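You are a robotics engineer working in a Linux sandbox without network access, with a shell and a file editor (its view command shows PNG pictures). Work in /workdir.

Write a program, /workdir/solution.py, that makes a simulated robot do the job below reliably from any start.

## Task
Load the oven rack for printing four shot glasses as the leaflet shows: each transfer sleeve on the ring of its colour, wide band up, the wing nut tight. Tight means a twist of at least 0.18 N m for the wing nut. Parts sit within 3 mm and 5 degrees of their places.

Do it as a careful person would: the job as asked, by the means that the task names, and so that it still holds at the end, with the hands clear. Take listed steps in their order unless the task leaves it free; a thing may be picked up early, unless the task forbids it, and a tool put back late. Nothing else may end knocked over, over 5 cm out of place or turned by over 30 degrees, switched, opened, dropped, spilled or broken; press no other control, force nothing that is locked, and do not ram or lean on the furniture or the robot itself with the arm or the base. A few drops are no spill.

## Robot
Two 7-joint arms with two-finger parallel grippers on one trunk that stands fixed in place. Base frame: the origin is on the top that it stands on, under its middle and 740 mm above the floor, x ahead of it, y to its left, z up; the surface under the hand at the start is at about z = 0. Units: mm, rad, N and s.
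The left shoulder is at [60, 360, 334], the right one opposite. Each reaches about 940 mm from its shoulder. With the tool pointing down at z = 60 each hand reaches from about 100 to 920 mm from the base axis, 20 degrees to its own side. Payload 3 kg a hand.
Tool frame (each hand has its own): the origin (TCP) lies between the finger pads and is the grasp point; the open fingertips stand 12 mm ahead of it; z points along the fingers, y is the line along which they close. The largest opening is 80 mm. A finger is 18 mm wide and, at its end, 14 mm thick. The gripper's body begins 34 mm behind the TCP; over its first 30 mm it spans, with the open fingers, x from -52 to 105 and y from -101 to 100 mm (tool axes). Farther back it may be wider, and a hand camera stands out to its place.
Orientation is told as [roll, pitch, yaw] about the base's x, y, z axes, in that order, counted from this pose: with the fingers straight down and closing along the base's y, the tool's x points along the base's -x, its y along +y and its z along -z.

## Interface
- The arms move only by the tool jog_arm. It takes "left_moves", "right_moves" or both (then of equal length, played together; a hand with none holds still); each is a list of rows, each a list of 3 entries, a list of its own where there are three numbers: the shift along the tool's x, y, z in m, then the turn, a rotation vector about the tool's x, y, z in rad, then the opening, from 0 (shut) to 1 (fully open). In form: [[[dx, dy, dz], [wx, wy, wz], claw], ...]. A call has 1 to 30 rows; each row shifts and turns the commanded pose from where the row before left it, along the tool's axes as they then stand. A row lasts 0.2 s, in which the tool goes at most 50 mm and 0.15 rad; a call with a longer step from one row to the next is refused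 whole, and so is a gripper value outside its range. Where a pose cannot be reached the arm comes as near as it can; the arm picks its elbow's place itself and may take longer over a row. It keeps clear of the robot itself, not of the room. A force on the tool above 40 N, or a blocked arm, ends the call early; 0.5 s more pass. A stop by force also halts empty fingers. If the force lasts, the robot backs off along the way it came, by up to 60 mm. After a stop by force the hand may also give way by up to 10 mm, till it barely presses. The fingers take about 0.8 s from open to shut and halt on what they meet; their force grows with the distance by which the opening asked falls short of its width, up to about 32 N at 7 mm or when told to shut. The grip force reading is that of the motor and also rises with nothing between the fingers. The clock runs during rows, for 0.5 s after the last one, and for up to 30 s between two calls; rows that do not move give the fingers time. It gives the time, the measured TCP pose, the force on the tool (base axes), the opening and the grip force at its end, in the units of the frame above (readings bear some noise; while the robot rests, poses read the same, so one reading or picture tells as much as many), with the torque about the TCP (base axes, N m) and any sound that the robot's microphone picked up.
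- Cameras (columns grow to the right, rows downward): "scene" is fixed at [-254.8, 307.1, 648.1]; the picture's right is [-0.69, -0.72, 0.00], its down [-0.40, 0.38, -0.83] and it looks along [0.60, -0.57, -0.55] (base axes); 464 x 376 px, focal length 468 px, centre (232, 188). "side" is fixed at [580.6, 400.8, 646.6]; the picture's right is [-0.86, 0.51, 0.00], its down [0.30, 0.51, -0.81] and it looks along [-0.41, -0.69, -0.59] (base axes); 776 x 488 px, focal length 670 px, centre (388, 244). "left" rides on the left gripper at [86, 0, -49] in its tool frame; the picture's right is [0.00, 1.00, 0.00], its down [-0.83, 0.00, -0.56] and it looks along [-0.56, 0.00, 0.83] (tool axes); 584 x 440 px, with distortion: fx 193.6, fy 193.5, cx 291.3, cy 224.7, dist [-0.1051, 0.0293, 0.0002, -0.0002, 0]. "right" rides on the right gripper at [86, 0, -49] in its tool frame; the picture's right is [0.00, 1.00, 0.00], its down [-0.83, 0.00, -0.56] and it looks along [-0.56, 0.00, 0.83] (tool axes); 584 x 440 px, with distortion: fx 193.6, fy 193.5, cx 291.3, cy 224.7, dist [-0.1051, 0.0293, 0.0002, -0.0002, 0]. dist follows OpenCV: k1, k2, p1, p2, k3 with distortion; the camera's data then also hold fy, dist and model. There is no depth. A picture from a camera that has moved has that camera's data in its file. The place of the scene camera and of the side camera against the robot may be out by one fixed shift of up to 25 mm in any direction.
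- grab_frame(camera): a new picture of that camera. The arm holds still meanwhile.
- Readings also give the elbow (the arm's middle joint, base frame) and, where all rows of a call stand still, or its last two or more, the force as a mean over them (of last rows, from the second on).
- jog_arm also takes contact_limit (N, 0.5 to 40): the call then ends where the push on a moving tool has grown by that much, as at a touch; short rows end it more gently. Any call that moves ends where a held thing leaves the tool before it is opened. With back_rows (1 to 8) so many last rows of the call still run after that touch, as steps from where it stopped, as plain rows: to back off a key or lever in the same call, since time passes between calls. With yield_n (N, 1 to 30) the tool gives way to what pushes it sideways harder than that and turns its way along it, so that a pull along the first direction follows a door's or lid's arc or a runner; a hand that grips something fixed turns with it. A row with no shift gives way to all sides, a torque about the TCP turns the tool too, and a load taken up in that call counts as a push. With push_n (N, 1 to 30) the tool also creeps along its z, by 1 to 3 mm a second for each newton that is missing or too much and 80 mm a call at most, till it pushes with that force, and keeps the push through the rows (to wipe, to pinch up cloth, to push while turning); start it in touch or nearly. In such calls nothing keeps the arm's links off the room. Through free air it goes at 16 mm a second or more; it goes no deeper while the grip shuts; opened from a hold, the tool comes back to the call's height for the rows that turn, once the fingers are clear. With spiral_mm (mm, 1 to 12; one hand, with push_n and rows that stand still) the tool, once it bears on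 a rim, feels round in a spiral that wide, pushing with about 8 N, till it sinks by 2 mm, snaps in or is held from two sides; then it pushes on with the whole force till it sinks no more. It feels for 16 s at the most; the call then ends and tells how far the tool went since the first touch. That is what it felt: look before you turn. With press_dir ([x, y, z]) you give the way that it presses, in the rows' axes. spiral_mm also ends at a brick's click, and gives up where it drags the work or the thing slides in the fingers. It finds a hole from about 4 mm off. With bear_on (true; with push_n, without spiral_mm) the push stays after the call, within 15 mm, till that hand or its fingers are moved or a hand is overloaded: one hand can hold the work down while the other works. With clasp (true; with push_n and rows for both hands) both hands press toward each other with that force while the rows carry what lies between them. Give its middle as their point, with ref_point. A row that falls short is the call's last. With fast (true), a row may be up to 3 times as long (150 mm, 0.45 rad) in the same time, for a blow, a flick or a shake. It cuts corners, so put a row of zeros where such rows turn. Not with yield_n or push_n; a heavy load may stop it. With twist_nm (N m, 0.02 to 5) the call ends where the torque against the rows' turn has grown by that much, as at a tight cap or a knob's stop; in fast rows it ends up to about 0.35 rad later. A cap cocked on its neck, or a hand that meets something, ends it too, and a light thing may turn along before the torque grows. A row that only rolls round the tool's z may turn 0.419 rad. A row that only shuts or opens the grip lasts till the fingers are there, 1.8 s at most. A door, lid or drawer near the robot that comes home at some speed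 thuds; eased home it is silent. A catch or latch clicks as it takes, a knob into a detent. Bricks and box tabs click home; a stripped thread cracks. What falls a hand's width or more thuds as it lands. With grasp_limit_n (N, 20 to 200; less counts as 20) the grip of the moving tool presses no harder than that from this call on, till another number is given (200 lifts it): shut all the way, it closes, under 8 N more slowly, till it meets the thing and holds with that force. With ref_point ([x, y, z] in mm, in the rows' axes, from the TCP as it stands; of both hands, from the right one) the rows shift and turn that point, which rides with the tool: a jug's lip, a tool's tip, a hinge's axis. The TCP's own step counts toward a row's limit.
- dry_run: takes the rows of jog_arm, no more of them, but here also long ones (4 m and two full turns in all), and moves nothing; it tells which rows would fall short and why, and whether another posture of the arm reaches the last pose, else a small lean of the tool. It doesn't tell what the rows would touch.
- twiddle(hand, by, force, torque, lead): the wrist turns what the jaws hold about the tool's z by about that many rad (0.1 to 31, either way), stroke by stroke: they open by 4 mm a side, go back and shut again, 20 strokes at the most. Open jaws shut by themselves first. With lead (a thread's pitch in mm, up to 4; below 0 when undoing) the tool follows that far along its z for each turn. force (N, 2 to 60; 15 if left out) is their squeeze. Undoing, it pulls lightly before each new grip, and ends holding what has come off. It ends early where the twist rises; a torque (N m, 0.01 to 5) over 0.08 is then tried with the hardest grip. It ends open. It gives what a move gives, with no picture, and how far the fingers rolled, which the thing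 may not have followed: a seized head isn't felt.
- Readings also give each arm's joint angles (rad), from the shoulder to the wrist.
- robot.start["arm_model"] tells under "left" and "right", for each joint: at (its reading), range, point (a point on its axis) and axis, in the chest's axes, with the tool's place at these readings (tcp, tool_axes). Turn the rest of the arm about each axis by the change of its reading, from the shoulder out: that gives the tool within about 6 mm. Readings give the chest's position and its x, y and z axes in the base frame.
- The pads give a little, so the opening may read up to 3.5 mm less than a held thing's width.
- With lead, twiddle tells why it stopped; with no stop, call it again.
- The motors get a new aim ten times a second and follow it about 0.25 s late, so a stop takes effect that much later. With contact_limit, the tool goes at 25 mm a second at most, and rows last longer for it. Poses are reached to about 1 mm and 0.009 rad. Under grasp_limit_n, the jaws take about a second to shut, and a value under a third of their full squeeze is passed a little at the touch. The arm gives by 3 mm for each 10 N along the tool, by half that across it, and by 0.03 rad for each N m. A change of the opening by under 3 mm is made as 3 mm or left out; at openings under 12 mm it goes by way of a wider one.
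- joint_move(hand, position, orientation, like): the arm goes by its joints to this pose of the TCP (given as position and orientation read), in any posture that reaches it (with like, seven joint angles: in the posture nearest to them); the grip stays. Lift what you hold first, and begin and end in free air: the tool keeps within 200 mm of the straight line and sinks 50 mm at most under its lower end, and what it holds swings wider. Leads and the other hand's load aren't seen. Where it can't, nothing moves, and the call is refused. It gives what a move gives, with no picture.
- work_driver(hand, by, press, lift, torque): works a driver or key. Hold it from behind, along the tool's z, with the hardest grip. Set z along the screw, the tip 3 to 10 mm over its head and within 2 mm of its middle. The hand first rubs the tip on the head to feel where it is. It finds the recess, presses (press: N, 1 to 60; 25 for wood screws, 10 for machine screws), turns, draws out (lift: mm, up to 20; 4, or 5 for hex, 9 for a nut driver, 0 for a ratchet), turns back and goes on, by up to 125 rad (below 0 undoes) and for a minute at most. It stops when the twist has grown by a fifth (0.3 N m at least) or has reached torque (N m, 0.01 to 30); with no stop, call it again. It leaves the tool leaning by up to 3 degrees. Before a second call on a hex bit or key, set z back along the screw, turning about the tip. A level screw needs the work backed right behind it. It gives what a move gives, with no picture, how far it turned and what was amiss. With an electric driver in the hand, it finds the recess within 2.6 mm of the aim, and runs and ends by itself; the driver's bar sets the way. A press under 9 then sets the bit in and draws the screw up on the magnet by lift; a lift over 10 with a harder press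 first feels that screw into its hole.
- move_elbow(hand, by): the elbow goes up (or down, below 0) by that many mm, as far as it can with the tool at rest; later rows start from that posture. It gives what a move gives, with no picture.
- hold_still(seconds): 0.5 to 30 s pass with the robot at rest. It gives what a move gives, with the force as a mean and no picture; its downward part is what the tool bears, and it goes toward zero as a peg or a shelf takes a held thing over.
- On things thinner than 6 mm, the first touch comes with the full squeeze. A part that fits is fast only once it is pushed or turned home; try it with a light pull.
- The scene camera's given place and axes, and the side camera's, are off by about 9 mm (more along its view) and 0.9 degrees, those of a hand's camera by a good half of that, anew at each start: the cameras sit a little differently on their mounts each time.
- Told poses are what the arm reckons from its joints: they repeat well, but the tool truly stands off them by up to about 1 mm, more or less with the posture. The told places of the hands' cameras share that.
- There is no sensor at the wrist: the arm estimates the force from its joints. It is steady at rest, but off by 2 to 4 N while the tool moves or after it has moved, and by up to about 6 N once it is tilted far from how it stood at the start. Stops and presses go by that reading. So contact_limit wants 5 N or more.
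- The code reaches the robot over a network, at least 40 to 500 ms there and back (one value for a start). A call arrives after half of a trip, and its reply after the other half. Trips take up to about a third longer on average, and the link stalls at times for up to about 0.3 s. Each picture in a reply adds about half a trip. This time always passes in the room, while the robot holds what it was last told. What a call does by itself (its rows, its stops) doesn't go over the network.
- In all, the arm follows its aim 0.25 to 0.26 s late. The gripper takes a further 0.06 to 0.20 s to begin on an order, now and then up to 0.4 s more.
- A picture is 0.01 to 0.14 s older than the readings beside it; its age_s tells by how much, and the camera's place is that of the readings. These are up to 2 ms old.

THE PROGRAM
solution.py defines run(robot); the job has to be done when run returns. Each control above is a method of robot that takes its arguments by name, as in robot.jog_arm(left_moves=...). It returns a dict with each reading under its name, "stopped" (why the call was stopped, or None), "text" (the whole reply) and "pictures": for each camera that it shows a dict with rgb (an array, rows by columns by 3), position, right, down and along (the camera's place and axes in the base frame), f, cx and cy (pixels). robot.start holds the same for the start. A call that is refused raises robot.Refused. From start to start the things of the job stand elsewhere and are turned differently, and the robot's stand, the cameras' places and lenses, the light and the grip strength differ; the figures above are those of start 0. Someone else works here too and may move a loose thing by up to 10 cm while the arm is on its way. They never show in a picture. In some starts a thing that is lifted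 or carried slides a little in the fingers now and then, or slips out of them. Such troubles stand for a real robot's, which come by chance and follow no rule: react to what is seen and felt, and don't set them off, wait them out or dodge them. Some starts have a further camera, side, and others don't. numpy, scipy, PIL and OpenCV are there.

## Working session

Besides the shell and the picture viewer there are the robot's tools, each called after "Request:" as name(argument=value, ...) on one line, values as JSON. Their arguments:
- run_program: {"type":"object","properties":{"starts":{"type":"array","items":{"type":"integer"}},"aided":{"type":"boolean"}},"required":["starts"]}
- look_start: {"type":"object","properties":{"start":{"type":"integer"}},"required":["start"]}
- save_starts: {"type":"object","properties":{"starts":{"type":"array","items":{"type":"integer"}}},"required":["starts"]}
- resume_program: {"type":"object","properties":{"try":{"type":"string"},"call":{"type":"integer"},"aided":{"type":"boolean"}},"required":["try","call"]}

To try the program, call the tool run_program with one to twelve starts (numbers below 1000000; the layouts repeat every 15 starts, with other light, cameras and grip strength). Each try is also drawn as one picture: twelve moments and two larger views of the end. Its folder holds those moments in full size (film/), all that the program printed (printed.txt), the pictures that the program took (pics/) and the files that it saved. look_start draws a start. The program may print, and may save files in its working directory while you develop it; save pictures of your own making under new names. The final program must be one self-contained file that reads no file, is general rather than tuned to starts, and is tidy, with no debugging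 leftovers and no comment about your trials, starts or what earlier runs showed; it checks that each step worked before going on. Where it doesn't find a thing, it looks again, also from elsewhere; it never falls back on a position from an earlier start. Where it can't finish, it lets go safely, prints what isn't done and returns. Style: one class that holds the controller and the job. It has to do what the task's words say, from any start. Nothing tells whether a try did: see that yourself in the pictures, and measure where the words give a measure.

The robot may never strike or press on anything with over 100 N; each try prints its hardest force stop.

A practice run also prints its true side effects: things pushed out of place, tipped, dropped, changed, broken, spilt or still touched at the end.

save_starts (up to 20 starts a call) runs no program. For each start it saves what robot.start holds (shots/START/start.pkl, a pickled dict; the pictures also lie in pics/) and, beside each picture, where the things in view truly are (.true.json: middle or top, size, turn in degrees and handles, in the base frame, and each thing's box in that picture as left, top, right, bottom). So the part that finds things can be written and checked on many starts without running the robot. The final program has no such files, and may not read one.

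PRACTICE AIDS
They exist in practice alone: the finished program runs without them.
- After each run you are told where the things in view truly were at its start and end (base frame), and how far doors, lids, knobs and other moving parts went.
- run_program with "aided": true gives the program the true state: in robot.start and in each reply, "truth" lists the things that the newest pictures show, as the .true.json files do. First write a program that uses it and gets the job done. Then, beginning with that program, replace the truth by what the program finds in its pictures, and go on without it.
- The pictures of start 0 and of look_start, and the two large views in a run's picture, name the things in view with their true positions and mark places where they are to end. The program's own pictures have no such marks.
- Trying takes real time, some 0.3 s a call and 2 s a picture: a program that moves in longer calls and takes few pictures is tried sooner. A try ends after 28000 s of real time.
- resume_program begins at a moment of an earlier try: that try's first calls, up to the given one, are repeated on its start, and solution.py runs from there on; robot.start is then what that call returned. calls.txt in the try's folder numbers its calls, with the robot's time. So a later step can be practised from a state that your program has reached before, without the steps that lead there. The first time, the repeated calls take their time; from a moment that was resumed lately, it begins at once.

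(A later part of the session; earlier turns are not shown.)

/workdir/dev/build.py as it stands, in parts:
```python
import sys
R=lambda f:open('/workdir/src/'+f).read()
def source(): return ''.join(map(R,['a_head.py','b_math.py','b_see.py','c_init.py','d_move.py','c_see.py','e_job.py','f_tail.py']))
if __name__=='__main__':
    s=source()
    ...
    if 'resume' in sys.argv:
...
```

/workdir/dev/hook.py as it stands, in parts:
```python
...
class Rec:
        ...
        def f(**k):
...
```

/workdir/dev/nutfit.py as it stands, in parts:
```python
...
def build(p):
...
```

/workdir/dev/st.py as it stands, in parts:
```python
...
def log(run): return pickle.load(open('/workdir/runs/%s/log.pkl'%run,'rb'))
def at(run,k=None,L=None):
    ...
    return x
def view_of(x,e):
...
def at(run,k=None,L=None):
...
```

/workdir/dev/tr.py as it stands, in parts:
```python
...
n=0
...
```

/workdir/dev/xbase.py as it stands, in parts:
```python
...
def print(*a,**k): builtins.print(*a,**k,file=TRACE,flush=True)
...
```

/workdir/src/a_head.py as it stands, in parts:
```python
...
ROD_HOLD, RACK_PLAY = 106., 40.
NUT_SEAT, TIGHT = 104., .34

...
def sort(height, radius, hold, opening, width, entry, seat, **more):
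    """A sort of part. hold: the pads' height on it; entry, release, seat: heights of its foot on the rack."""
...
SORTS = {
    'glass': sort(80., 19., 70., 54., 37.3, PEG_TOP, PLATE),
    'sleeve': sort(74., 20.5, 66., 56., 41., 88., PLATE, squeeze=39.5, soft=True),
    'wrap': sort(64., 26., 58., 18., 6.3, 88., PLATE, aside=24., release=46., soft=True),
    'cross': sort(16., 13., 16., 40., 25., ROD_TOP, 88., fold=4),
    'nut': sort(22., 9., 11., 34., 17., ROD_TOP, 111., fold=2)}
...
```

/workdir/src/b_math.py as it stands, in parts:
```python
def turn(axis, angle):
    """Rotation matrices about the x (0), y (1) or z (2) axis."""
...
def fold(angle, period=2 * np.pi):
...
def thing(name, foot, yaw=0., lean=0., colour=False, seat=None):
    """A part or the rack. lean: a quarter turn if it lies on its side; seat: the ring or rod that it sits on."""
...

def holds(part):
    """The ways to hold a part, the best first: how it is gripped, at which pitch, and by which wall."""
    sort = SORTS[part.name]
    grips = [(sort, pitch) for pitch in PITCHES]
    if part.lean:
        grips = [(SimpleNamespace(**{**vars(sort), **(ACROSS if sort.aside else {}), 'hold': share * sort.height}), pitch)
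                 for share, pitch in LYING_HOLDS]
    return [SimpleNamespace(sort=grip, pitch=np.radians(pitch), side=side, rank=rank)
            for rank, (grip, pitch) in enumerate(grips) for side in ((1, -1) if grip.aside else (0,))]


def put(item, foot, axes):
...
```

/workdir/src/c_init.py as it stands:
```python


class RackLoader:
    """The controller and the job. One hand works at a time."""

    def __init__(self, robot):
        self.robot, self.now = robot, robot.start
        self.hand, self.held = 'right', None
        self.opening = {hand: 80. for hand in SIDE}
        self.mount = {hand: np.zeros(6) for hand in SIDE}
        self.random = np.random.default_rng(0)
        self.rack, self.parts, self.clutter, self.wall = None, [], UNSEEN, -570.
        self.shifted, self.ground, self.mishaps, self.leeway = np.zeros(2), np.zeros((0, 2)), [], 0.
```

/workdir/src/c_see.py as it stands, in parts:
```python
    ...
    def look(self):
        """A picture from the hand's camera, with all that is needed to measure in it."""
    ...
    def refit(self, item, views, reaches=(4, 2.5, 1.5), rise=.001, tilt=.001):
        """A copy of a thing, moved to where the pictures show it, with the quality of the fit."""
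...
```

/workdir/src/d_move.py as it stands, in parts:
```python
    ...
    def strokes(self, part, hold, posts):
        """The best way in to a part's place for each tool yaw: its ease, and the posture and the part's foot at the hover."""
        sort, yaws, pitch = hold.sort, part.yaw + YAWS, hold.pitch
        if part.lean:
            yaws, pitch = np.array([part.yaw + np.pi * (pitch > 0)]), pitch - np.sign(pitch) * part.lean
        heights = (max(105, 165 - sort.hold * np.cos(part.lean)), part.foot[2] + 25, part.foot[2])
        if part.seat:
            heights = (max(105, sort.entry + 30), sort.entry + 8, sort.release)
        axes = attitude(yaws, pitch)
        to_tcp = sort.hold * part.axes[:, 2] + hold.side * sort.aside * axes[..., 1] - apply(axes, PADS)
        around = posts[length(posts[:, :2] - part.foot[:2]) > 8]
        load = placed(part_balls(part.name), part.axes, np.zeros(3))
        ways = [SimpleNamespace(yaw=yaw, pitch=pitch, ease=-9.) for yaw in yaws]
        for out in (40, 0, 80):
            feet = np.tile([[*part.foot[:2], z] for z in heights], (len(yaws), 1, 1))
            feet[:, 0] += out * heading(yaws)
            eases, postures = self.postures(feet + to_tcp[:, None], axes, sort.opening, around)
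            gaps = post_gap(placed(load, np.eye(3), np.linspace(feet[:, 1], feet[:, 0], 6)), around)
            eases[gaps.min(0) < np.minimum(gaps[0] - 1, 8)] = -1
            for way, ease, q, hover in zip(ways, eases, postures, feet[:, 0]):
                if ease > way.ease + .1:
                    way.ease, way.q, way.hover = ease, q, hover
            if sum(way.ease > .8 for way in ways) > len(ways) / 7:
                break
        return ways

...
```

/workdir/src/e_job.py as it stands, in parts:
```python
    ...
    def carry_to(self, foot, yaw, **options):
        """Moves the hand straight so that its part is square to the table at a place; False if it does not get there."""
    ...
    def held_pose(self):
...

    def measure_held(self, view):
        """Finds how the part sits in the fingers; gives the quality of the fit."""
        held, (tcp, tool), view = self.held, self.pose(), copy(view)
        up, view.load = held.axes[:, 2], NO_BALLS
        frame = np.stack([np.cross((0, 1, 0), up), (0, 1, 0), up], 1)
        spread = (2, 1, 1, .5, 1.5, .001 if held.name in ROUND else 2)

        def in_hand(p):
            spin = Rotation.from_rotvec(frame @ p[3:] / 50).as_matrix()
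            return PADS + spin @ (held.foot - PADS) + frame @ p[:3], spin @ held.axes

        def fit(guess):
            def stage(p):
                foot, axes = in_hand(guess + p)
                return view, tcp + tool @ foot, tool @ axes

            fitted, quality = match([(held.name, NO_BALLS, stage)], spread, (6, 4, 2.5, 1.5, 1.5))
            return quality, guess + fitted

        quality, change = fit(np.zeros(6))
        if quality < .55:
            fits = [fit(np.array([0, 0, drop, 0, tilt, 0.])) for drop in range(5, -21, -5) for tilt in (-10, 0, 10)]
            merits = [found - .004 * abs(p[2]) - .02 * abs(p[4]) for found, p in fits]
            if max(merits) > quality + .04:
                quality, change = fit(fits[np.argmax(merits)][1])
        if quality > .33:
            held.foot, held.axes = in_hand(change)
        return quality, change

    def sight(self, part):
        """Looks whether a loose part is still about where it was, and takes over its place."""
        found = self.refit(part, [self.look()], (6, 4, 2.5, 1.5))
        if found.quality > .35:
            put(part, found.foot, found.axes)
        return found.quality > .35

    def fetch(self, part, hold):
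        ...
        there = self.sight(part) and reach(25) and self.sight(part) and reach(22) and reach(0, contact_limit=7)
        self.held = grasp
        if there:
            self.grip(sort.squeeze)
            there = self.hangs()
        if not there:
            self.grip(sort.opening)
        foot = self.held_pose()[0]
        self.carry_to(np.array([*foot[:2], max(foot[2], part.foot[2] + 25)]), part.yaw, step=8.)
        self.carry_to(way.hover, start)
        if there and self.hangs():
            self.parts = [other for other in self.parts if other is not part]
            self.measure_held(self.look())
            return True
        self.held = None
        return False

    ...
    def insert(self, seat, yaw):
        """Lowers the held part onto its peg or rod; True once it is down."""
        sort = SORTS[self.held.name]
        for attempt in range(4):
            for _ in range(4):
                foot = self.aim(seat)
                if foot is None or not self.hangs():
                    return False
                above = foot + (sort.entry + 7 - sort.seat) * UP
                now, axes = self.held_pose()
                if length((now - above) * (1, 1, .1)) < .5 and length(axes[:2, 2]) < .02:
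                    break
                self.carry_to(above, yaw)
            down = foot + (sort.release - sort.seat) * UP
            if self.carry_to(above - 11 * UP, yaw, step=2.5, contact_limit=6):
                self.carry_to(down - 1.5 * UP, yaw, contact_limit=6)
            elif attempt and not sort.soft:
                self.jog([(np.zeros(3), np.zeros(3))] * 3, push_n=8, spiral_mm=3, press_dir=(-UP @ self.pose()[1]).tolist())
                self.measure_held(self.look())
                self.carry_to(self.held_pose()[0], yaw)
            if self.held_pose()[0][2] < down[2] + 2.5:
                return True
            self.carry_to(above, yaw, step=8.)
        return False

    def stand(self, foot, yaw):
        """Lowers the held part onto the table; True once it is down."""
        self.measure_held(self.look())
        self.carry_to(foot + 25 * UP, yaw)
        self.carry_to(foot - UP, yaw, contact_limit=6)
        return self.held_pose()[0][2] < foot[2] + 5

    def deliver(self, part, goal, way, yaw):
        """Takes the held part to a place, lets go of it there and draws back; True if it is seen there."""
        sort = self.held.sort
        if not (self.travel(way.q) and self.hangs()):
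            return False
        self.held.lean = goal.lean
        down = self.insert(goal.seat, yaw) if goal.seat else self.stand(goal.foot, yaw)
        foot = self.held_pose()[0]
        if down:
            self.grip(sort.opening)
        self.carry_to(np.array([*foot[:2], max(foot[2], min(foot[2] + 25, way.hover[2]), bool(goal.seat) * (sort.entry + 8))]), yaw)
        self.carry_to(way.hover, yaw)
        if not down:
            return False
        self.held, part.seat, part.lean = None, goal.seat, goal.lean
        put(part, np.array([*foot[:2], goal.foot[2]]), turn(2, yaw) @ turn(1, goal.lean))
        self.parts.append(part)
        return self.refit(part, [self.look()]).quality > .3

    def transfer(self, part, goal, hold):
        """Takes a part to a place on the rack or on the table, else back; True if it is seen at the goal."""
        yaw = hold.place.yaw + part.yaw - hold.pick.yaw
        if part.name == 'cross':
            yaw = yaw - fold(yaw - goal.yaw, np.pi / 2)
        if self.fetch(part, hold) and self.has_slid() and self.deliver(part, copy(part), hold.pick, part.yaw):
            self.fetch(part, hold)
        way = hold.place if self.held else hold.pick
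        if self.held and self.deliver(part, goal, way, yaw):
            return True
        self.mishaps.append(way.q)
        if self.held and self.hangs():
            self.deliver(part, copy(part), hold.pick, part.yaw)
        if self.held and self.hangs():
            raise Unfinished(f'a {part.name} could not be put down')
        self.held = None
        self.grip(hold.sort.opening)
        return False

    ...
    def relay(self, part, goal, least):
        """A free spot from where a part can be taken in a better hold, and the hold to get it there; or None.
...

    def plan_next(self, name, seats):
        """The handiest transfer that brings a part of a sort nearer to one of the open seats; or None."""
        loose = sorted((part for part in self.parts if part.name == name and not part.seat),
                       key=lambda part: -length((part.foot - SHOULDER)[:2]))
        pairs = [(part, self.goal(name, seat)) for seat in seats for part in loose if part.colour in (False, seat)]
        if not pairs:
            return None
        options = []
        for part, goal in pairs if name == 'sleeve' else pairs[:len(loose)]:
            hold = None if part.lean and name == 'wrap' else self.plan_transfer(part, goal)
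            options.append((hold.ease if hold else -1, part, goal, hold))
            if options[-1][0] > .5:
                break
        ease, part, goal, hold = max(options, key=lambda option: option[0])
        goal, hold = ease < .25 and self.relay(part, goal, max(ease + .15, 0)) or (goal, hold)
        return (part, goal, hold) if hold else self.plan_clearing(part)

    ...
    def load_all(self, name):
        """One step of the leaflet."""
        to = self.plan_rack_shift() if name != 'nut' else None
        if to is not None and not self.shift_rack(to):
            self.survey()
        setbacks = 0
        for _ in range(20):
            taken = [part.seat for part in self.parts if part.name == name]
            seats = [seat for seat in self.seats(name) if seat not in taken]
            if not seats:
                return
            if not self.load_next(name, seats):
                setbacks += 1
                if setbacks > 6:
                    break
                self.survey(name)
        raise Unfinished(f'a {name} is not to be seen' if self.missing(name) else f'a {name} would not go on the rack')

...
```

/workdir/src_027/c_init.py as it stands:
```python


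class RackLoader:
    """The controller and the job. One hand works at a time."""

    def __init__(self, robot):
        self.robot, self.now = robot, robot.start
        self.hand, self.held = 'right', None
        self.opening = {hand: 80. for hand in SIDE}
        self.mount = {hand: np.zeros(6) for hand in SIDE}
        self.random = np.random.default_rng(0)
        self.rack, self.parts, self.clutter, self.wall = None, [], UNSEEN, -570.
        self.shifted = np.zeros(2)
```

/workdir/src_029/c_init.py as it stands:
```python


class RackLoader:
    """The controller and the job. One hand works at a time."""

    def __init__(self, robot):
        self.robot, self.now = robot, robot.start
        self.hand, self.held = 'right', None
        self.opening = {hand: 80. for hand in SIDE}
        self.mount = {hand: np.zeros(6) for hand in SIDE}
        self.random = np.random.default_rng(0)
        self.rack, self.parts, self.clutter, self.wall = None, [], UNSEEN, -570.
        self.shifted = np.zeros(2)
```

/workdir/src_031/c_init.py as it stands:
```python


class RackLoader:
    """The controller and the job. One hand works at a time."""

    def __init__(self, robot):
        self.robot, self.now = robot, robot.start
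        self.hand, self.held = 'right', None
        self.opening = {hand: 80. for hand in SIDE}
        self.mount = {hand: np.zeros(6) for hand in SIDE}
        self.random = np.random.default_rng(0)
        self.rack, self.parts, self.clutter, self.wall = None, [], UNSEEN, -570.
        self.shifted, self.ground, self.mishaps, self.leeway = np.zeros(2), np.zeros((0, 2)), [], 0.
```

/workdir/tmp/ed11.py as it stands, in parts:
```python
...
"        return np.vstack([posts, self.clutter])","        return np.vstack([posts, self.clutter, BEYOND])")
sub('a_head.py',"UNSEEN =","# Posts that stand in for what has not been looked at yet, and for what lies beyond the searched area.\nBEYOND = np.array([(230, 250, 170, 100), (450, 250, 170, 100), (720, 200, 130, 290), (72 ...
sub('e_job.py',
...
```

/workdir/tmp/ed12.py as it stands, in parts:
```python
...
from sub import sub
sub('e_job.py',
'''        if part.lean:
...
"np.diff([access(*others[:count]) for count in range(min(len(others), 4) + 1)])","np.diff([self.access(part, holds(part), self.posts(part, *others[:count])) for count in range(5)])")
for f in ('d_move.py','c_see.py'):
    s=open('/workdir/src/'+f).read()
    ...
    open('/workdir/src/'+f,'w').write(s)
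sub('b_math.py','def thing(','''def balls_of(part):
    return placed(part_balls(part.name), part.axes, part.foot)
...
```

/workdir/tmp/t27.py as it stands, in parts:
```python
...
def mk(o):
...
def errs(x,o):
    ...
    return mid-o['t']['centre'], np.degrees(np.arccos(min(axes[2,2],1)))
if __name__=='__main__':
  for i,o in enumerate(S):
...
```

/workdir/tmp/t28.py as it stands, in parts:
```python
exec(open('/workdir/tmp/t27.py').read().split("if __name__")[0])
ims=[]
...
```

```bash
cd /workdir && python dev/tr.py 032_start47 138 168 all | cut -c1-170 | grep -v "refit\|sight\|pic \|aim "; python tmp/t28.py 108 62 14 40
```

```text
 TRUTH white shot glass [314.0, -226.0, 48.0] yaw -12.0 tilt 0 [8.0, 88.0] 
 < deliver = True (13s) 
 < transfer = True (19s) 
 < load_next glass [blue] = True (20s) 
< load_all glass = None (82s) 
 < plan_rack_shift = None 
 > plan_next sleeve [pink orange green blue] 
 < plan_transfer <sleeve:pink [219.36 -496.27 -0.] y0 q0.51> <sleeve [232.55 -315.99 8.65] y3 @pink> = {sort={height=74.00 radius=20.50 hold=66.00 opening=56.00 width=41.
 < plan_next = [<sleeve:pink [219.36 -496.27 -0.] y0 q0.51> <sleeve [232.55 -315.99 8.65] y3 @pink> {sort={height=74.00 radius=20.50 hold=66.00 opening=56.00 width=41.00 
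 > transfer <sleeve:pink [219.36 -496.27 -0.] y0 q0.51> <sleeve [232.55 -315.99 8.65] y3 @pink> {sort={height=74.00 radius=20.50 hold=66.00 opening=56.00 width=41.00 entr
 > fetch <sleeve:pink [219.36 -496.27 -0.] y0 q0.51> {sort={height=74.00 radius=20.50 hold=66.00 opening=56.00 width=41.00 entry=88.00 seat=8.00 aside=0.00 squeeze=39.50 
 #139 joint r t203 [391.0, -462.0, 159.2] [-4, 33, 29] F [2.1, 0.5, 0.9] Tz 0.04 w 54.4 0.0 q [-1.6, -0.9, 1.6, 2.6, 0.5, 1.1, -1.1] 
 #140 joint r t204 [256.4, -474.4, 174.7] [0, 42, 30] F [2.2, -0.4, 0.0] Tz -0.06 w 54.4 0.0 q [-1.3, -1.2, 1.5, 2.9, 0.7, 1.3, -1.4] 
 #141 jog_a r t206 [256.7, -474.4, 174.5] [0, 42, 30] F [2.2, -0.5, 0.1] Tz -0.05 w 57.2 0.1 
 #143 jog_a r t208 [222.9, -493.3, 95.6] [0, 42, 30] F [1.7, -0.7, 0.8] Tz -0.11 w 57.2 0.1 
 #145 jog_a r t210 [222.5, -492.5, 91.3] [0, 42, 30] F [1.8, -0.5, 0.9] Tz -0.05 w 57.2 0.1 
 #146 jog_a r t211 [223.0, -492.5, 69.3] [0, 42, 30] F [2.5, -0.7, 1.5] Tz -0.02 w 57.2 0.0 {'contact_limit': 7} 
 #147 jog_a r t212 [223.0, -492.5, 69.5] [0, 41, 30] F [2.3, -0.7, 1.6] Tz -0.05 w 41.0 5.9 
 #148 jog_a r t214 [222.6, -492.3, 94.6] [0, 42, 30] F [1.4, -0.9, 0.5] Tz -0.1 w 41.0 6.3 
 #149 jog_a r t216 [257.2, -474.3, 175.3] [0, 42, 30] F [2.1, -0.2, 0.7] Tz -0.05 w 41.0 6.7 
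 TRUTH flower transfer sleeve [253.0, -477.0, 143.0] yaw -66.0 tilt 1 [106.0, 180.0] 
 < measure_held view = [0.56 [0.08 -0.39 0.85 -0.39 0.4 0.]] 
 < fetch = True (7s) 
 > deliver <sleeve:pink [219.54 -494.32 -0.] y0 q0.51> <sleeve [232.55 -315.99 8.65] y3 @pink> {yaw=5.54 pitch=0.73 ease=0.63 hover=[262.09 -342.97 118.]} 5.02 
 #151 joint r t218 [344.2, -407.6, 237.7] [-1, 23, -2] F [0.7, -1.3, 1.0] Tz -0.08 w 41.0 6.6 q [-1.4, -1.2, 1.2, 2.7, 0.8, 1.6, -0.9] 
 #152 joint r t220 [264.4, -345.4, 187.3] [0, 42, -42] F [0.6, -1.8, 0.6] Tz -0.16 w 41.0 6.1 q [-1.4, -1.0, 1.2, 2.8, 0.9, 1.8, -0.3] 
 > insert pink 5.02 
 TRUTH flower transfer sleeve [260.0, -342.0, 155.0] yaw -138.0 tilt 1 [118.0, 193.0] 
 < measure_held view = [0.59 [-0.47 0.62 0.41 -0.04 -0.07 -0.]] 
 #154 jog_a r t222 [235.2, -319.2, 164.8] [1, 41, -42] F [0.2, -1.1, 0.7] Tz -0.1 w 41.0 6.2 
 TRUTH flower transfer sleeve [231.0, -316.0, 132.0] yaw -138.0 tilt 0 [95.0, 170.0] 
 < measure_held view = [0.57 [-1.47 0.48 2.37 -0.21 -0.64 0.]] 
 #156 jog_a r t223 [236.1, -320.1, 161.2] [1, 43, -42] F [0.6, -1.8, 1.1] Tz -0.03 w 41.0 6.5 
 TRUTH flower transfer sleeve [232.0, -316.0, 129.0] yaw -138.0 tilt 1 [91.0, 166.0] 
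 < measure_held view = [0.64 [-0.51 -0.23 0.82 -0.06 -0.06 -0.]] 
 #158 jog_a r t224 [236.4, -321.2, 160.9] [1, 42, -42] F [0.2, -1.5, 1.5] Tz -0.11 w 41.0 6.4 
 < measure_held view = [0.62 [-0.05 0.34 0.52 -0.02 0.06 -0.]] 
 #160 jog_a r t227 [236.8, -320.9, 149.9] [1, 42, -42] F [-0.7, -1.4, 1.2] Tz -0.18 w 41.0 6.2 {'contact_limit': 6} 
 #161 jog_a r t231 [236.8, -320.6, 77.5] [1, 42, -41] F [-0.4, -2.1, 1.4] Tz -0.13 w 41.0 6.1 {'contact_limit': 6} STOP row 4 (right hand): contact asked; the commanded p
 #162 jog_a r t234 [236.7, -321.3, 160.8] [1, 42, -41] F [-0.1, -0.8, 1.0] Tz -0.04 w 41.0 5.7 
 TRUTH flower transfer sleeve [233.0, -317.0, 131.0] yaw -143.0 tilt 1 [94.0, 169.0] 
 < measure_held view = [0.65 [-0.58 -0.07 2.25 0.55 -0.55 0.]] 
 #164 jog_a r t235 [236.9, -321.0, 158.6] [0, 43, -42] F [0.1, -1.3, 1.2] Tz -0.07 w 41.0 5.9 
 < measure_held view = [0.67 [-0.06 -0.14 0.11 -0.1 -0.12 -0.]] 
 #166 jog_a r t237 [236.8, -321.0, 145.9] [0, 43, -42] F [0.4, -1.3, 1.8] Tz -0.08 w 41.0 5.8 {'contact_limit': 6} 
 #167 jog_a r t241 [237.0, -320.7, 73.9] [1, 43, -42] F [-0.4, -1.8, 1.5] Tz -0.21 w 41.0 5.4 {'contact_limit': 6} STOP row 4 (right hand): contact asked; the commanded p
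 #168 jog_a r t244 [237.4, -321.9, 157.9] [0, 43, -42] F [-0.9, -1.1, 1.5] Tz -0.32 w 41.0 5.4 
```

View /workdir/tmp/o.png

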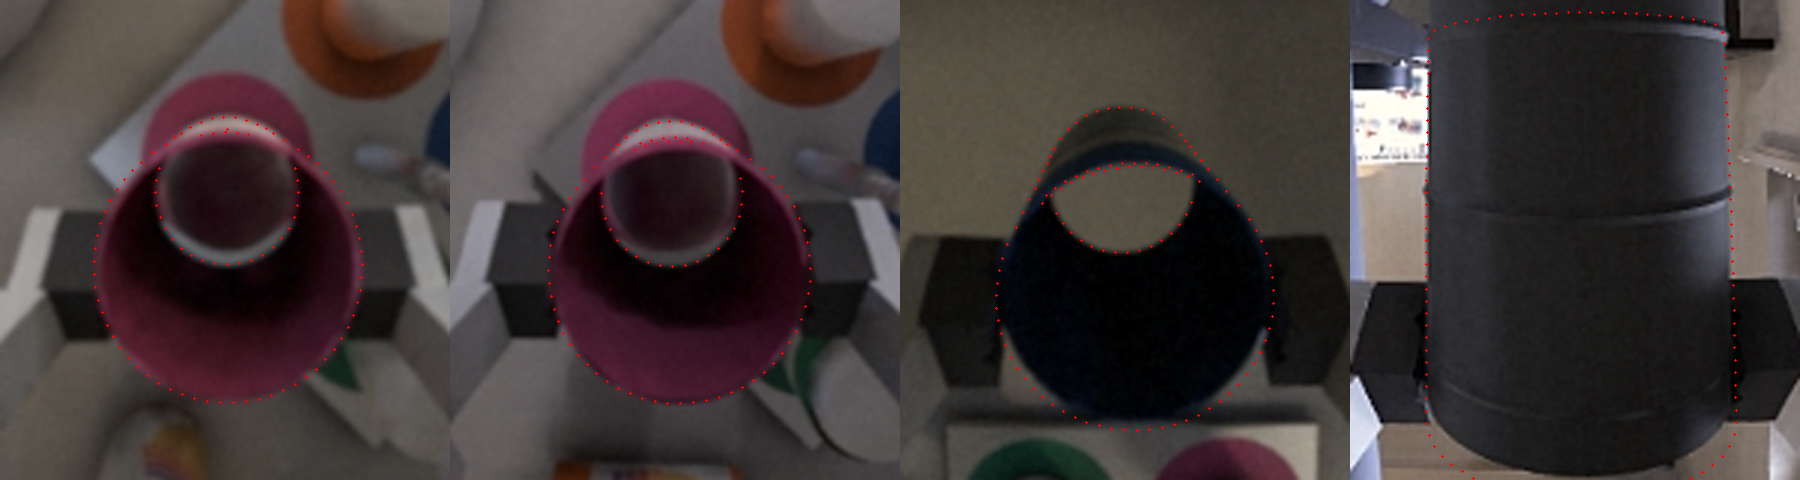

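```bash
cd /workdir && cat > tmp/t29.py <<'E'
exec(open('/workdir/tmp/t27.py').read().split("if __name__")[0])
import inspect
src=build.source(); a=src.index("    def measure_held"); b=src.index("    def sight(")
import textwrap
code=textwrap.dedent(src[a:b]).replace("        if max(merits) >","        FITS.extend(fits)\n        if max(merits) >").replace("    if quality < .55:","    FITS.append((quality,change))\n    if quality < .55:")
FITS=[]; exec(code)
for i,o in enumerate(S):
    x,v=mk(o); FITS.clear(); e0,t0=errs(x,o); measure_held(x,v)
    if len(FITS)>1:
        print(i,x.held.name,'prior err',e0.round(),'tilt',o['t']['tilt'],'%.0f'%t0,'| first %.2f'%FITS[0][0],'| best',' '.join('%.2f(x%.0f z%.0f t%.0f)'%(q,p[0],p[2],p[4]) for q,p in sorted(FITS[1:],key=lambda f:-f[0])[:3]))
E
python tmp/t29.py
```

```text
15 cross prior err [ 0. -1.  6.] tilt 1 0 | first 0.24 | best 0.44(x-2 z-4 t-11) 0.41(x0 z-9 t-9) 0.37(x-0 z-6 t-3)
17 wrap prior err [ 2. -1. -1.] tilt 4 0 | first 0.50 | best 0.50(x-2 z2 t3) 0.43(x0 z-7 t4) 0.39(x-1 z-2 t4)
21 sleeve prior err [-1.  0. 18.] tilt 1 0 | first 0.33 | best 0.71(x-0 z-18 t0) 0.71(x-0 z-18 t0) 0.70(x-1 z-17 t0)
22 wrap prior err [2. 1. 3.] tilt 6 0 | first 0.48 | best 0.62(x-1 z-4 t4) 0.62(x-1 z-4 t4) 0.50(x1 z-13 t4)
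33 glass prior err [ 3. -1. -1.] tilt 4 0 | first 0.52 | best 0.58(x-0 z-0 t4) 0.52(x-0 z-0 t-0) 0.49(x-0 z1 t-0)
40 wrap prior err [-0. -1.  6.] tilt 0 0 | first 0.54 | best 0.62(x0 z-5 t-1) 0.54(x5 z-1 t-2) 0.54(x5 z1 t-2)
49 wrap prior err [ 1.  1. -0.] tilt 179 0 | first 0.28 | best 0.35(x-2 z-22 t2) 0.33(x-1 z-16 t2) 0.32(x0 z-11 t8)
50 wrap prior err [-1.  0. -1.] tilt 178 0 | first 0.45 | best 0.45(x1 z2 t0) 0.42(x0 z6 t-0) 0.41(x-1 z5 t-11)
67 glass prior err [-0.  1. -1.] tilt 0 0 | first 0.49 | best 0.53(x0 z-2 t-10) 0.53(x1 z-3 t-11) 0.49(x-1 z-1 t-0)
68 glass prior err [-0.  0. -1.] tilt 0 0 | first 0.54 | best 0.60(x1 z0 t-10) 0.57(x1 z-4 t-10) 0.56(x0 z1 t-9)
69 glass prior err [ 1. -0. -1.] tilt 0 1 | first 0.47 | best 0.47(x-1 z0 t-1) 0.42(x-1 z-0 t-1) 0.39(x-1 z0 t-9)
76 glass prior err [-1.  0. -1.] tilt 0 0 | first 0.47 | best 0.47(x0 z-1 t0) 0.44(x-0 z-0 t-8) 0.42(x-0 z1 t0)
80 glass prior err [-5.  2.  9.] tilt 11 1 | first 0.36 | best 0.59(x-1 z-7 t9) 0.58(x-1 z-8 t10) 0.51(x0 z-12 t10)
84 wrap prior err [-1. -1.  1.] tilt 4 0 | first 0.41 | best 0.41(x0 z-3 t0) 0.41(x-0 z-1 t-0) 0.40(x1 z-2 t10)
106 glass prior err [-0.  1. -1.] tilt 0 0 | first 0.50 | best 0.50(x0 z0 t-0) 0.44(x-0 z2 t-1) 0.43(x1 z-0 t-10)
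112 wrap prior err [ 1. -0.  1.] tilt 1 0 | first 0.53 | best 0.53(x-2 z1 t-2) 0.49(x-1 z-1 t-1) 0.41(x0 z5 t1)
```

```bash
cd /workdir && grep -c "< aim .* = None" runs/0{2[4-9],3}*/trace.txt | grep -v ":0"; grep -c "< sight .* = False" runs/0{2[4-9],32}*/trace.txt | grep -v ":0"; ls -d runs/0{2[4-9],32}* | wc -l; cat dev/slips.py; for r in 40 43 44; do grep -n "= False" runs/032_start$r/trace.txt | head -3 | cut -c1-150; done
```

```text
runs/031_start14/trace.txt:2
runs/032_start41/trace.txt:1
runs/027_start15/trace.txt:1
runs/027_start23/trace.txt:1
runs/032_start44/trace.txt:1
29
import sys,re,glob
for f in sorted(sum((glob.glob('/workdir/runs/%s*/trace.txt'%a) for a in sys.argv[1:]),[])):
    part=''; n=0; ctx=''; k=0
    for l in open(f):
        m=re.match(r'\s*#(\d+)',l)
        if m: n=int(m.group(1))
        m=re.match(r'\s*> (fetch|deliver|insert) ?(<\w+)?',l)
        if m: ctx=m.group(1); part=m.group(2) or part; k+=ctx=='fetch'
        if 'held thing left' in l or 'held t' in l: print(f.split('/')[3],n,part,k,ctx,'LEFT',re.sub(r'\s+',' ',l)[:60])
        m=re.search(r'measure_held view = \[(\S+) \[(.*?)\]',l)
        if m:
            v=list(map(float,m.group(2).split()))
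            if abs(v[2])>3.5 or abs(v[4])>4: print(f.split('/')[3],n,part,k,ctx,'SLID',m.group(1),v)
816:   < deliver  = False (17s)
818:  < transfer  = False (26s)
819: < load_next cross [rod] = False (27s)
504:   < fetch  = False (10s)
506:  < transfer  = False (10s)
507: < load_next sleeve [pink] = False (36s)
365:    < sight <sleeve:blue [ 246.27 -594.6     0.  ] y0 q0.70> = False
369:   < fetch  = False (5s)
371:  < transfer  = False (5s)
```

```bash
cd /workdir && sed -n 795,830p runs/032_start40/trace.txt | cut -c1-170; echo; sed -n 485,504p runs/032_start43/trace.txt | cut -c1-200
```

```text
     < aim rod = [ 281.25 -383.36   87.86]
      #364 jog_a r t504 [284.8, -383.4, 144.4] [-2, 33, -30] F [-1.9, -1.6, -1.4] Tz -0.03 w 24.8 37.6   
      #365 pic [99]
      < measure_held view = [0.69 [-0.07  0.04  0.33 -0.08 -0.02  0.04]]
      < refit <rack [ 281.25 -383.36   -0.14] y1 q0.75> [view] [6 4 2.50 1.50] = <rack [ 281.24 -383.31   -0.06] y1 q0.75>
     < aim rod = [ 281.24 -383.31   87.94]
      #366 jog_a r t505 [284.2, -384.6, 144.7] [-2, 33, -30] F [-1.7, -1.2, -2.7] Tz 0.01 w 24.8 38.6   
      #367 pic [100]
      < measure_held view = [0.68 [-0.11  0.02  0.03 -0.09 -0.1  -0.11]]
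      < refit <rack [ 281.24 -383.31   -0.06] y1 q0.75> [view] [6 4 2.50 1.50] = <rack [ 281.13 -383.27    0.14] y1 q0.76>
     < aim rod = [ 281.13 -383.27   88.14]
      #368 jog_a r t506 [283.7, -384.2, 145.0] [-1, 32, -30] F [-1.7, -0.9, -2.5] Tz -0.02 w 24.8 38.2   
      #369 jog_a r t508 [284.5, -383.9, 133.7] [-1, 33, -29] F [-2.5, -1.0, -1.4] Tz 0.09 w 24.8 37.5 {'contact_limit': 6}  
      #370 jog_a r t510 [284.6, -384.2, 107.2] [-1, 33, -29] F [-1.0, -1.4, 0.2] Tz 0.0 w 24.4 38.4 {'contact_limit': 6} STOP stopped in row 2 (right hand): the force on 
    < insert  = True (9s)
      #371 jog_a r t512 [283.9, -384.4, 107.2] [-2, 33, -30] F [-1.3, -0.6, -0.1] Tz -0.01 w 39.6 0.0   
      #372 jog_a r t513 [284.3, -384.5, 145.7] [-1, 32, -30] F [-1.1, -0.9, -0.6] Tz -0.1 w 39.6 0.1   
      #373 jog_a r t514 [319.0, -402.7, 167.5] [-1, 33, -29] F [-2.2, -0.3, 0.1] Tz -0.14 w 39.6 0.0   
      #374 pic [101]
        TRUTH hold-down cross [281.0, -382.0, 96.0] yaw 6.0 tilt 0 [88.0, 104.0]
    < refit <cross [ 281.61 -383.19   88.11] y136 q0.86 @rod> [view] = <cross [ 280.53 -383.21   88.11] y137 q0.29 @rod>
   < deliver  = False (17s)
      #375 jog_a r t515 [318.9, -402.6, 167.4] [-1, 33, -30] F [-2.2, -0.2, 0.2] Tz -0.13 w 39.6 0.2   
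  < transfer  = False (26s)
 < load_next cross [rod] = False (27s)
 > survey cross
      #376 joint r t517 [411.9, -430.3, 393.8] [0, 5, 0] F [-2.5, -0.8, 0.0] Tz 0.01 w 39.6 0.1 q [-1.5, -1.1, 0.9, 2.4, 0.7, 1.7, -0.9]   
      #377 pic [102]
      #378 joint r t520 [348.1, -339.6, 389.6] [0, 8, 0] F [-0.4, 0.4, 0.7] Tz 0.07 w 39.6 0.1 q [-0.6, -0.9, 0.5, 2.6, 0.4, 1.6, -0.3]   
      #379 pic [103]
      #380 joint r t521 [411.3, -250.0, 393.6] [0, 5, 0] F [-0.9, -0.7, 0.7] Tz 0.03 w 39.6 0.1 q [-0.6, -0.7, 0.7, 2.4, 0.4, 1.5, -0.1]   
      #381 pic [104]
      #382 joint r t524 [366.2, -110.1, 386.5] [0, 10, 0] F [-1.5, -1.5, 1.2] Tz -0.03 w 39.6 0.0 q [-0.5, -0.7, 0.9, 2.3, 0.6, 1.6, 0.2]   
      #383 pic [105]
      #384 joint r t526 [268.7, -126.5, 331.3] [0, 34, 50] F [-2.3, 0.5, 0.3] Tz 0.22 w 39.6 0.1 q [-0.1, -0.5, 0.9, 2.4, 0.2, 1.7, -0.3]   
      #385 pic [106]

   < relay  = None (23s)
  < plan_next  = [<sleeve:pink [  90.4  -481.05    0.  ] y-0 q0.70> <sleeve [ 238.84 -426.35    8.22] y-0 @pink> {sort={height=74.00 radius=20.50 hold=66.00 opening=56.00 width=41.00 entry=88.00 seat=
  > transfer <sleeve:pink [  90.4  -481.05    0.  ] y-0 q0.70> <sleeve [ 238.84 -426.35    8.22] y-0 @pink> {sort={height=74.00 radius=20.50 hold=66.00 opening=56.00 width=41.00 entry=88.00 seat=8.00 
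   > fetch <sleeve:pink [  90.4  -481.05    0.  ] y-0 q0.70> {sort={height=74.00 radius=20.50 hold=66.00 opening=56.00 width=41.00 entry=88.00 seat=8.00 aside=0.00 squeeze=39.50 release=8.00 fold=48 s
      #216 joint r t374 [325.4, -379.6, 195.7] [17, 50, 20] F [0.6, -1.6, 0.8] Tz 0.01 w 55.7 0.1 q [-1.6, -0.7, 1.6, 2.5, 0.4, 1.7, -0.8]   
      #217 joint r t377 [92.0, -483.5, 174.4] [0, 42, -52] F [0.8, -1.9, 1.1] Tz 0.0 w 55.7 0.1 q [-2.1, -1.3, 1.4, 3.0, 0.7, 1.7, -1.0]   
      #218 jog_a r t378 [92.3, -483.5, 174.4] [0, 42, -52] F [0.8, -1.9, 1.1] Tz 0.01 w 55.7 0.1   
      #219 pic [62]
     < refit <sleeve:pink [  90.4  -481.05    0.  ] y-0 q0.70> [view] [6 4 2.50 1.50] = <sleeve:pink [  90.78 -480.44    0.  ] y-0 q0.53>
    < sight <sleeve:pink [  90.78 -480.44    0.  ] y-0 q0.70> = True
      #220 jog_a r t380 [92.7, -482.7, 95.3] [0, 42, -52] F [-0.2, 0.7, 1.6] Tz 0.07 w 55.7 0.1   
      #221 pic [63]
     < refit <sleeve:pink [  90.78 -480.44    0.  ] y-0 q0.70> [view] [6 4 2.50 1.50] = <sleeve:pink [  90.9  -481.27   -0.  ] y-0 q0.55>
    < sight <sleeve:pink [  90.9  -481.27   -0.  ] y-0 q0.70> = True
      #222 jog_a r t382 [92.9, -484.5, 91.4] [0, 42, -52] F [-0.8, -0.7, 1.0] Tz -0.04 w 55.7 0.1   
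      #223 jog_a r t384 [92.8, -483.4, 69.6] [0, 42, -52] F [0.3, -2.1, 2.7] Tz -0.07 w 55.7 0.0 {'contact_limit': 7}  
      #224 jog_a r t385 [92.8, -483.3, 69.8] [-1, 42, -53] F [-1.3, -1.2, 0.8] Tz -0.13 w 41.0 6.7   
      #225 jog_a r t388 [92.6, -484.6, 94.3] [0, 42, -52] F [-1.3, -0.3, 0.7] Tz -0.14 w 39.7 0.1  STOP stopped in row 4 (right hand): the held thing left the tool; the commanded pose is now the measu
      #226 jog_a r t389 [92.0, -483.1, 175.0] [0, 42, -53] F [-2.4, 1.2, 0.3] Tz -0.05 w 39.7 0.1   
   < fetch  = False (10s)
```

```bash
cd /workdir && cat > tmp/t30.py <<'E'
exec(open('/workdir/dev/st.py').read())
for run in sys.argv[1:]:
    L=log(run); out=[]; last=None
    for k,e in enumerate(L):
        T=[t for t in e['truth'] if t['name']=='hold-down cross' and t['centre'][2]>20]; R=[t for t in e['truth'] if t['name']=='oven rack']
        if not T or not R: continue
        x=at(run,k,L); s='%.0f'%fold(T[0]['yaw']-R[0]['yaw'],90)
        if x.held and x.held.name=='cross':
            _,ax=x.held_pose(); s+='(b%.0f z%.0f)'%(fold(np.degrees(np.arctan2(-ax[0,1],ax[1,1])-x.rack.yaw)-45,90),T[0]['centre'][2])
        else: s+=e['state']['hand'][0]
        if s!=last: out.append(s)
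        last=s
    print(run,' '.join(out)); del L
E
python tmp/t30.py 032_start{39,40,42,43,44,45,47} 027_start{15,16,17,18,20,21,22,23} 028_start{16,17,20,24}; python dev/tr.py 032_start40 354 364 all | cut -c1-170
```

```text
032_start39 4(b3 z157) 1(b1 z157) 0(b0 z133) 2r 2l
032_start40 -5(b-4 z159) 0(b-0 z157) 0(b-0 z134) -1(b-0 z133) 0(b0 z133) 5r 5l
032_start42 14(b14 z157) 1(b0 z156) 1(b0 z134) 0(b-0 z134) 0(b-0 z133) 0r 0l
032_start43 -4(b-4 z157) 0(b0 z156) 0(b-0 z133) 0(b-0 z132) 0(b0 z132) 0r 0l
032_start44 -5(b-5 z158) -1(b-0 z155) 0(b0 z133) -1r -1l
032_start45 -14(b-13 z157) -1(b0 z156) -1(b-0 z132) 0(b0 z134) -1(b-0 z133) -1r -1l
032_start47 -7(b-6 z158) -1(b-0 z156) 0(b0 z135) -1(b-0 z134) 0(b-0 z136) -1r -1l
027_start15 
027_start16 
027_start17 -3(b-3 z158) 0(b0 z157) 0(b0 z133) 0(b-0 z133) -2r -2l
 #354 jog_a r t490 [425.8, -230.8, 45.3] [0, 34, -123] F [-1.6, -1.2, -2.8] Tz -0.04 w 24.8 38.1 
 #355 jog_a r t492 [426.0, -229.4, 170.1] [0, 34, -123] F [-1.9, -1.5, -2.3] Tz -0.01 w 24.8 37.9 
 #356 pic [96] 
 TRUTH hold-down cross [429.0, -226.0, 159.0] yaw -94.0 tilt 0 [151.0, 167.0] 
 < measure_held view = [0.69 [0.34 -0.23 -0.41 0.55 -0.2 -0.2]] 
 < fetch = True (9s) 
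 > deliver <cross [427.47 -228.2 -0.] y42 q0.86> <cross [281.04 -382.88 88.11] y46 @rod> {yaw=5.78 pitch=0.59 ease=1.38 hover=[316.01 -402.3 148.]} 2.37 
 REFUSED joint_move [412.126004615383, 0.19310813327783194, 235.28853192065597] it found no way there; nothing moved 
 #357 joint r t495 [517.6, -115.5, 232.5] [47, 40, -58] F [-1.0, -0.8, -2.4] Tz -0.13 w 24.8 38.7 q [-1.3, 0.2, 1.7, 2.5, 1.9, 0.5, -0.1] 
 #358 joint r t497 [411.8, 0.5, 234.7] [52, 31, -4] F [-1.4, -0.8, -1.5] Tz -0.09 w 24.8 38.5 q [-1.2, -0.2, 1.7, 2.4, 1.5, 1.2, -0.1] 
 #359 joint r t499 [502.4, -376.6, 315.8] [9, -21, -12] F [-0.6, -0.5, -0.7] Tz -0.08 w 24.8 38.1 q [-1.3, -1.0, 1.1, 2.6, 1.2, 1.1, -0.7] 
 #360 joint r t501 [318.6, -403.8, 168.1] [0, 34, -29] F [-1.7, -0.2, -1.6] Tz 0.14 w 24.8 38.2 q [-1.6, -1.2, 1.4, 2.6, 0.9, 1.8, -0.6] 
 > insert rod 2.37 
 #361 pic [97] 
 TRUTH hold-down cross [316.0, -401.0, 157.0] yaw 1.0 tilt 0 [148.0, 165.0] 
 < measure_held view = [0.68 [-0.68 -0.25 0.47 0.34 0.89 0.23]] 
 < refit <rack [281.04 -382.88 0.11] y1 q0.87> = <rack [281.04 -383.3 0.07] y1 q0.80> 
 < aim rod = [281.04 -383.3 88.07] 
 #362 jog_a r t503 [283.6, -384.6, 145.1] [-1, 33, -30] F [-1.9, -1.7, -0.9] Tz -0.07 w 24.8 37.9 
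 #363 pic [98] 
 TRUTH hold-down cross [281.0, -382.0, 134.0] yaw 1.0 tilt 1 [124.0, 143.0] 
 < measure_held view = [0.68 [0.1 -0.13 0.32 0.18 0.61 0.01]] 
 < refit <rack [281.04 -383.3 0.07] y1 q0.80> = <rack [281.25 -383.36 -0.14] y1 q0.75> 
 < aim rod = [281.25 -383.36 87.86] 
 #364 jog_a r t504 [284.8, -383.4, 144.4] [-2, 33, -30] F [-1.9, -1.6, -1.4] Tz -0.03 w 24.8 37.6 Traceback (most recent call last):
  File "/workdir/tmp/t30.py", line 3, in <module>
    L=log(run); out=[]; last=None
  File "<string>", line 4, in log
FileNotFoundError: [Errno 2] No such file or directory: '/workdir/runs/027_start18/log.pkl'
```

```bash
cd /workdir && python - <<'E'
import sys; sys.path.insert(0,'/workdir/dev'); from sub import sub
sub('e_job.py', "- .02 * abs(p[4])", "- .012 * abs(p[4])",
"if self.held_pose()[0][2] < down[2] + 2.5:", "if self.held_pose()[0][2] < down[2] + min((sort.entry - sort.release) / 3, 7):",
"return self.held_pose()[0][2] < foot[2] + 5", "return self.held_pose()[0][2] < foot[2] + 20",
"""        self.carry_to(np.array([*foot[:2], max(foot[2], part.foot[2] + 25)]), part.yaw, step=8.)""",
"""        self.carry_to(np.array([*foot[:2], max(foot[2], clear_height(part))]), part.yaw, step=8.)""",
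"""        self.carry_to(np.array([*foot[:2], max(foot[2], min(foot[2] + 25, way.hover[2]), bool(goal.seat) * (sort.entry + 8))]), yaw)""",
"""        self.carry_to(np.array([*foot[:2], max(foot[2], clear_height(goal))]), yaw)""",
"""        return self.refit(part, [self.look()]).quality > .3
""","""        found = self.refit(part, [self.look()], (8, 6, 4, 2.5, 1.5) if part.name == 'cross' else (4, 2.5, 1.5))
        if found.quality > .3:
            put(part, part.foot, found.axes)
        return found.quality > .3
""",
"""        loose = sorted((part for part in self.parts if part.name == name and not part.seat),""",
"""        loose = sorted((part for part in self.parts if part.name == name and not self.in_place(part)),""",
"""            taken = [part.seat for part in self.parts if part.name == name]""",
"""            taken = [part.seat for part in self.parts if part.name == name and self.in_place(part)]""",
"""    def plan_next(""","""    def in_place(self, part):
        \"\"\"Whether a part is on its seat, and the cross square over the glasses.\"\"\"
        return part.seat and (part.name != 'cross' or abs(fold(part.yaw - self.goal('cross', 'rod').yaw, np.pi / 2)) < ASKEW)

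    def plan_next(""",
"""        goal, hold = ease < .25 and self.relay(part, goal, max(ease + .15, 0)) or (goal, hold)""",
"""        if ease < .25 and not part.seat:
            goal, hold = self.relay(part, goal, max(ease + .15, 0)) or (goal, hold)""")
sub('a_head.py',"NUT_SEAT, TIGHT = 104., .34","NUT_SEAT, TIGHT, ASKEW = 104., .34, .044")
sub('b_math.py',"def holds(part):",'''def clear_height(part):
    """The height of its foot at which a part has left its place, or its peg or rod."""
    return SORTS[part.name].entry + 8 if part.seat else part.foot[2] + 25


def holds(part):''')
sub('d_move.py',"""        heights = (max(105, 165 - sort.hold * np.cos(part.lean)), part.foot[2] + 25, part.foot[2])
        if part.seat:
            heights = (max(105, sort.entry + 30), sort.entry + 8, sort.release)
""","""        top = sort.entry + 30 if part.seat else 165 - sort.hold * np.cos(part.lean)
        heights = (max(105, top), clear_height(part), sort.release if part.seat else part.foot[2])
""")
E
cat > tmp/t31.py <<'E'
exec(open('/workdir/dev/st.py').read())
for run in sys.argv[1:]:
    L=log(run)
    for k,e in enumerate(L):
        if e['stack'][-2]=='deliver' and e['state']['parts'][-1].name=='cross' and not e['state']['held']:
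            x=at(run,k,L); v=view_of(x,e); p=x.parts[-1]; T=[t for t in e['truth'] if t['name']=='hold-down cross'][0]; out=[]
            for d in (0,-5,5,-10,10):
                c=copy(p); put(c,p.foot,turn(2,np.radians(d))@p.axes); x.parts[-1]=c
                f=x.refit(c,[v],(8,6,4,2.5,1.5)); out.append('%.1f q%.2f'%(fold(np.degrees(f.yaw)-45-T['yaw'],90),f.quality))
            print(run,out)
    del L
E
python tmp/t31.py 032_start{39,40,42,43,44,45,47} 027_start17
```

```text
(no output)
```

```bash
cd /workdir && sed -i "s/e\['stack'\]\[-2\]=='deliver'/e['stack'][-1]=='deliver'/" tmp/t31.py; python tmp/t31.py 032_start{39,40,42,43,44,45,47} 027_start17
```

```text
032_start39 ['-0.3 q0.78', '-3.9 q0.31', '-0.3 q0.78', '-10.5 q0.33', '6.6 q0.32']
032_start40 ['-0.4 q0.79', '-14.1 q0.36', '-0.4 q0.80', '-14.1 q0.36', '-0.4 q0.80']
032_start42 ['0.5 q0.82', '0.5 q0.82', '0.5 q0.82', '-7.7 q0.35', '9.3 q0.34']
032_start43 ['0.3 q0.81', '0.3 q0.81', '0.3 q0.81', '-8.2 q0.34', '8.2 q0.35']
032_start44 ['-0.0 q0.81', '-0.0 q0.81', '-0.0 q0.81', '-6.7 q0.33', '9.2 q0.34']
032_start45 ['0.1 q0.80', '0.1 q0.80', '0.1 q0.80', '-7.8 q0.32', '9.0 q0.31']
032_start47 ['-0.4 q0.75', '-0.4 q0.75', '-0.4 q0.75', '-7.9 q0.33', '9.5 q0.30']
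027_start17 ['0.2 q0.84', '0.2 q0.84', '0.2 q0.84', '-6.3 q0.34', '10.0 q0.33']
```

```bash
cd /workdir && python - <<'E'
import sys; sys.path.insert(0,'/workdir/dev'); from sub import sub
s=open('/workdir/src/e_job.py').read()
a=s.index("        put(part, np.array([*foot[:2], goal.foot[2]])"); b=s.index("    def transfer(")
s=s[:a]+'''        view, foot[2] = self.look(), goal.foot[2]
        spins = np.arange(-8, 8) * .1 if part.name == 'cross' else [0.]
        found = max((self.refit(thing(part.name, foot, yaw + spin, goal.lean), [view]) for spin in spins),
                    key=lambda fit: fit.quality)
        put(part, foot, found.axes)
        self.parts.append(part)
        return found.quality > .3

'''+s[b:]
open('/workdir/src/e_job.py','w').write(s)
E
sed -n '/def deliver/,/def free_spots/p' src/e_job.py; python dev/build.py
```

```text
    def deliver(self, part, goal, way, yaw):
        """Takes the held part to a place, lets go of it there and draws back; True if it is seen there."""
        sort = self.held.sort
        if not (self.travel(way.q) and self.hangs()):
            return False
        self.held.lean = goal.lean
        down = self.insert(goal.seat, yaw) if goal.seat else self.stand(goal.foot, yaw)
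        foot = self.held_pose()[0]
        if down:
            self.grip(sort.opening)
        self.carry_to(np.array([*foot[:2], max(foot[2], clear_height(goal))]), yaw)
        self.carry_to(way.hover, yaw)
        if not down:
            return False
        self.held, part.seat, part.lean = None, goal.seat, goal.lean
        view, foot[2] = self.look(), goal.foot[2]
        spins = np.arange(-8, 8) * .1 if part.name == 'cross' else [0.]
        found = max((self.refit(thing(part.name, foot, yaw + spin, goal.lean), [view]) for spin in spins),
                    key=lambda fit: fit.quality)
        put(part, foot, found.axes)
        self.parts.append(part)
        return found.quality > .3

    def transfer(self, part, goal, hold):
        """Takes a part to a place on the rack or on the table, else back; True if it is seen at the goal."""
        yaw = hold.place.yaw + part.yaw - hold.pick.yaw
        if part.name == 'cross':
            yaw = yaw - fold(yaw - goal.yaw, np.pi / 2)
        if self.fetch(part, hold) and self.has_slid() and self.deliver(part, copy(part), hold.pick, part.yaw):
            self.fetch(part, hold)
        way = hold.place if self.held else hold.pick
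        if self.held and self.deliver(part, goal, way, yaw):
            return True
        self.mishaps.append(way.q)
        if self.held and self.hangs():
            self.deliver(part, copy(part), hold.pick, part.yaw)
        if self.held and self.hangs():
            raise Unfinished(f'a {part.name} could not be put down')
        self.held = None
        self.grip(hold.sort.opening)
        return False

    def free_spots(self, part):
1524 lines
```

```bash
cd /workdir && cat > tmp/exp_skew.py <<'E'
orig = RackLoader.transfer; state = {}
def t(self, part, goal, hold):
    if part.name == 'cross' and not state: state[1] = 1; goal.yaw += .12
    return orig(self, part, goal, hold)
RackLoader.transfer = t
x.run()
E
python dev/build.py exp tmp/exp_skew.py; cat > dev/stat.sh <<'E'
for r in /workdir/runs/$1*; do t=$r/trace.txt; echo $(basename $r) surveys $(grep -c "> survey" $t) insertfail $(grep -c "< insert  = False" $t) spirals $(grep -c "spiral_mm" $t) relays $(grep -c "> relay" $t) fetchfail $(grep -c "< fetch  = False" $t) delivfail $(grep -c "< deliver  = False" $t) stands $(grep -c "< stand" $t) left $(grep -c "held thing left" $t) leant $(grep -c "leant on" $t) blocked $(grep -c "was blocked" $t) fallen $(grep -c "< spot_fallen" $t) tracebacks $(grep -c Traceback $t); done
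E
```

```text
1524 lines
```

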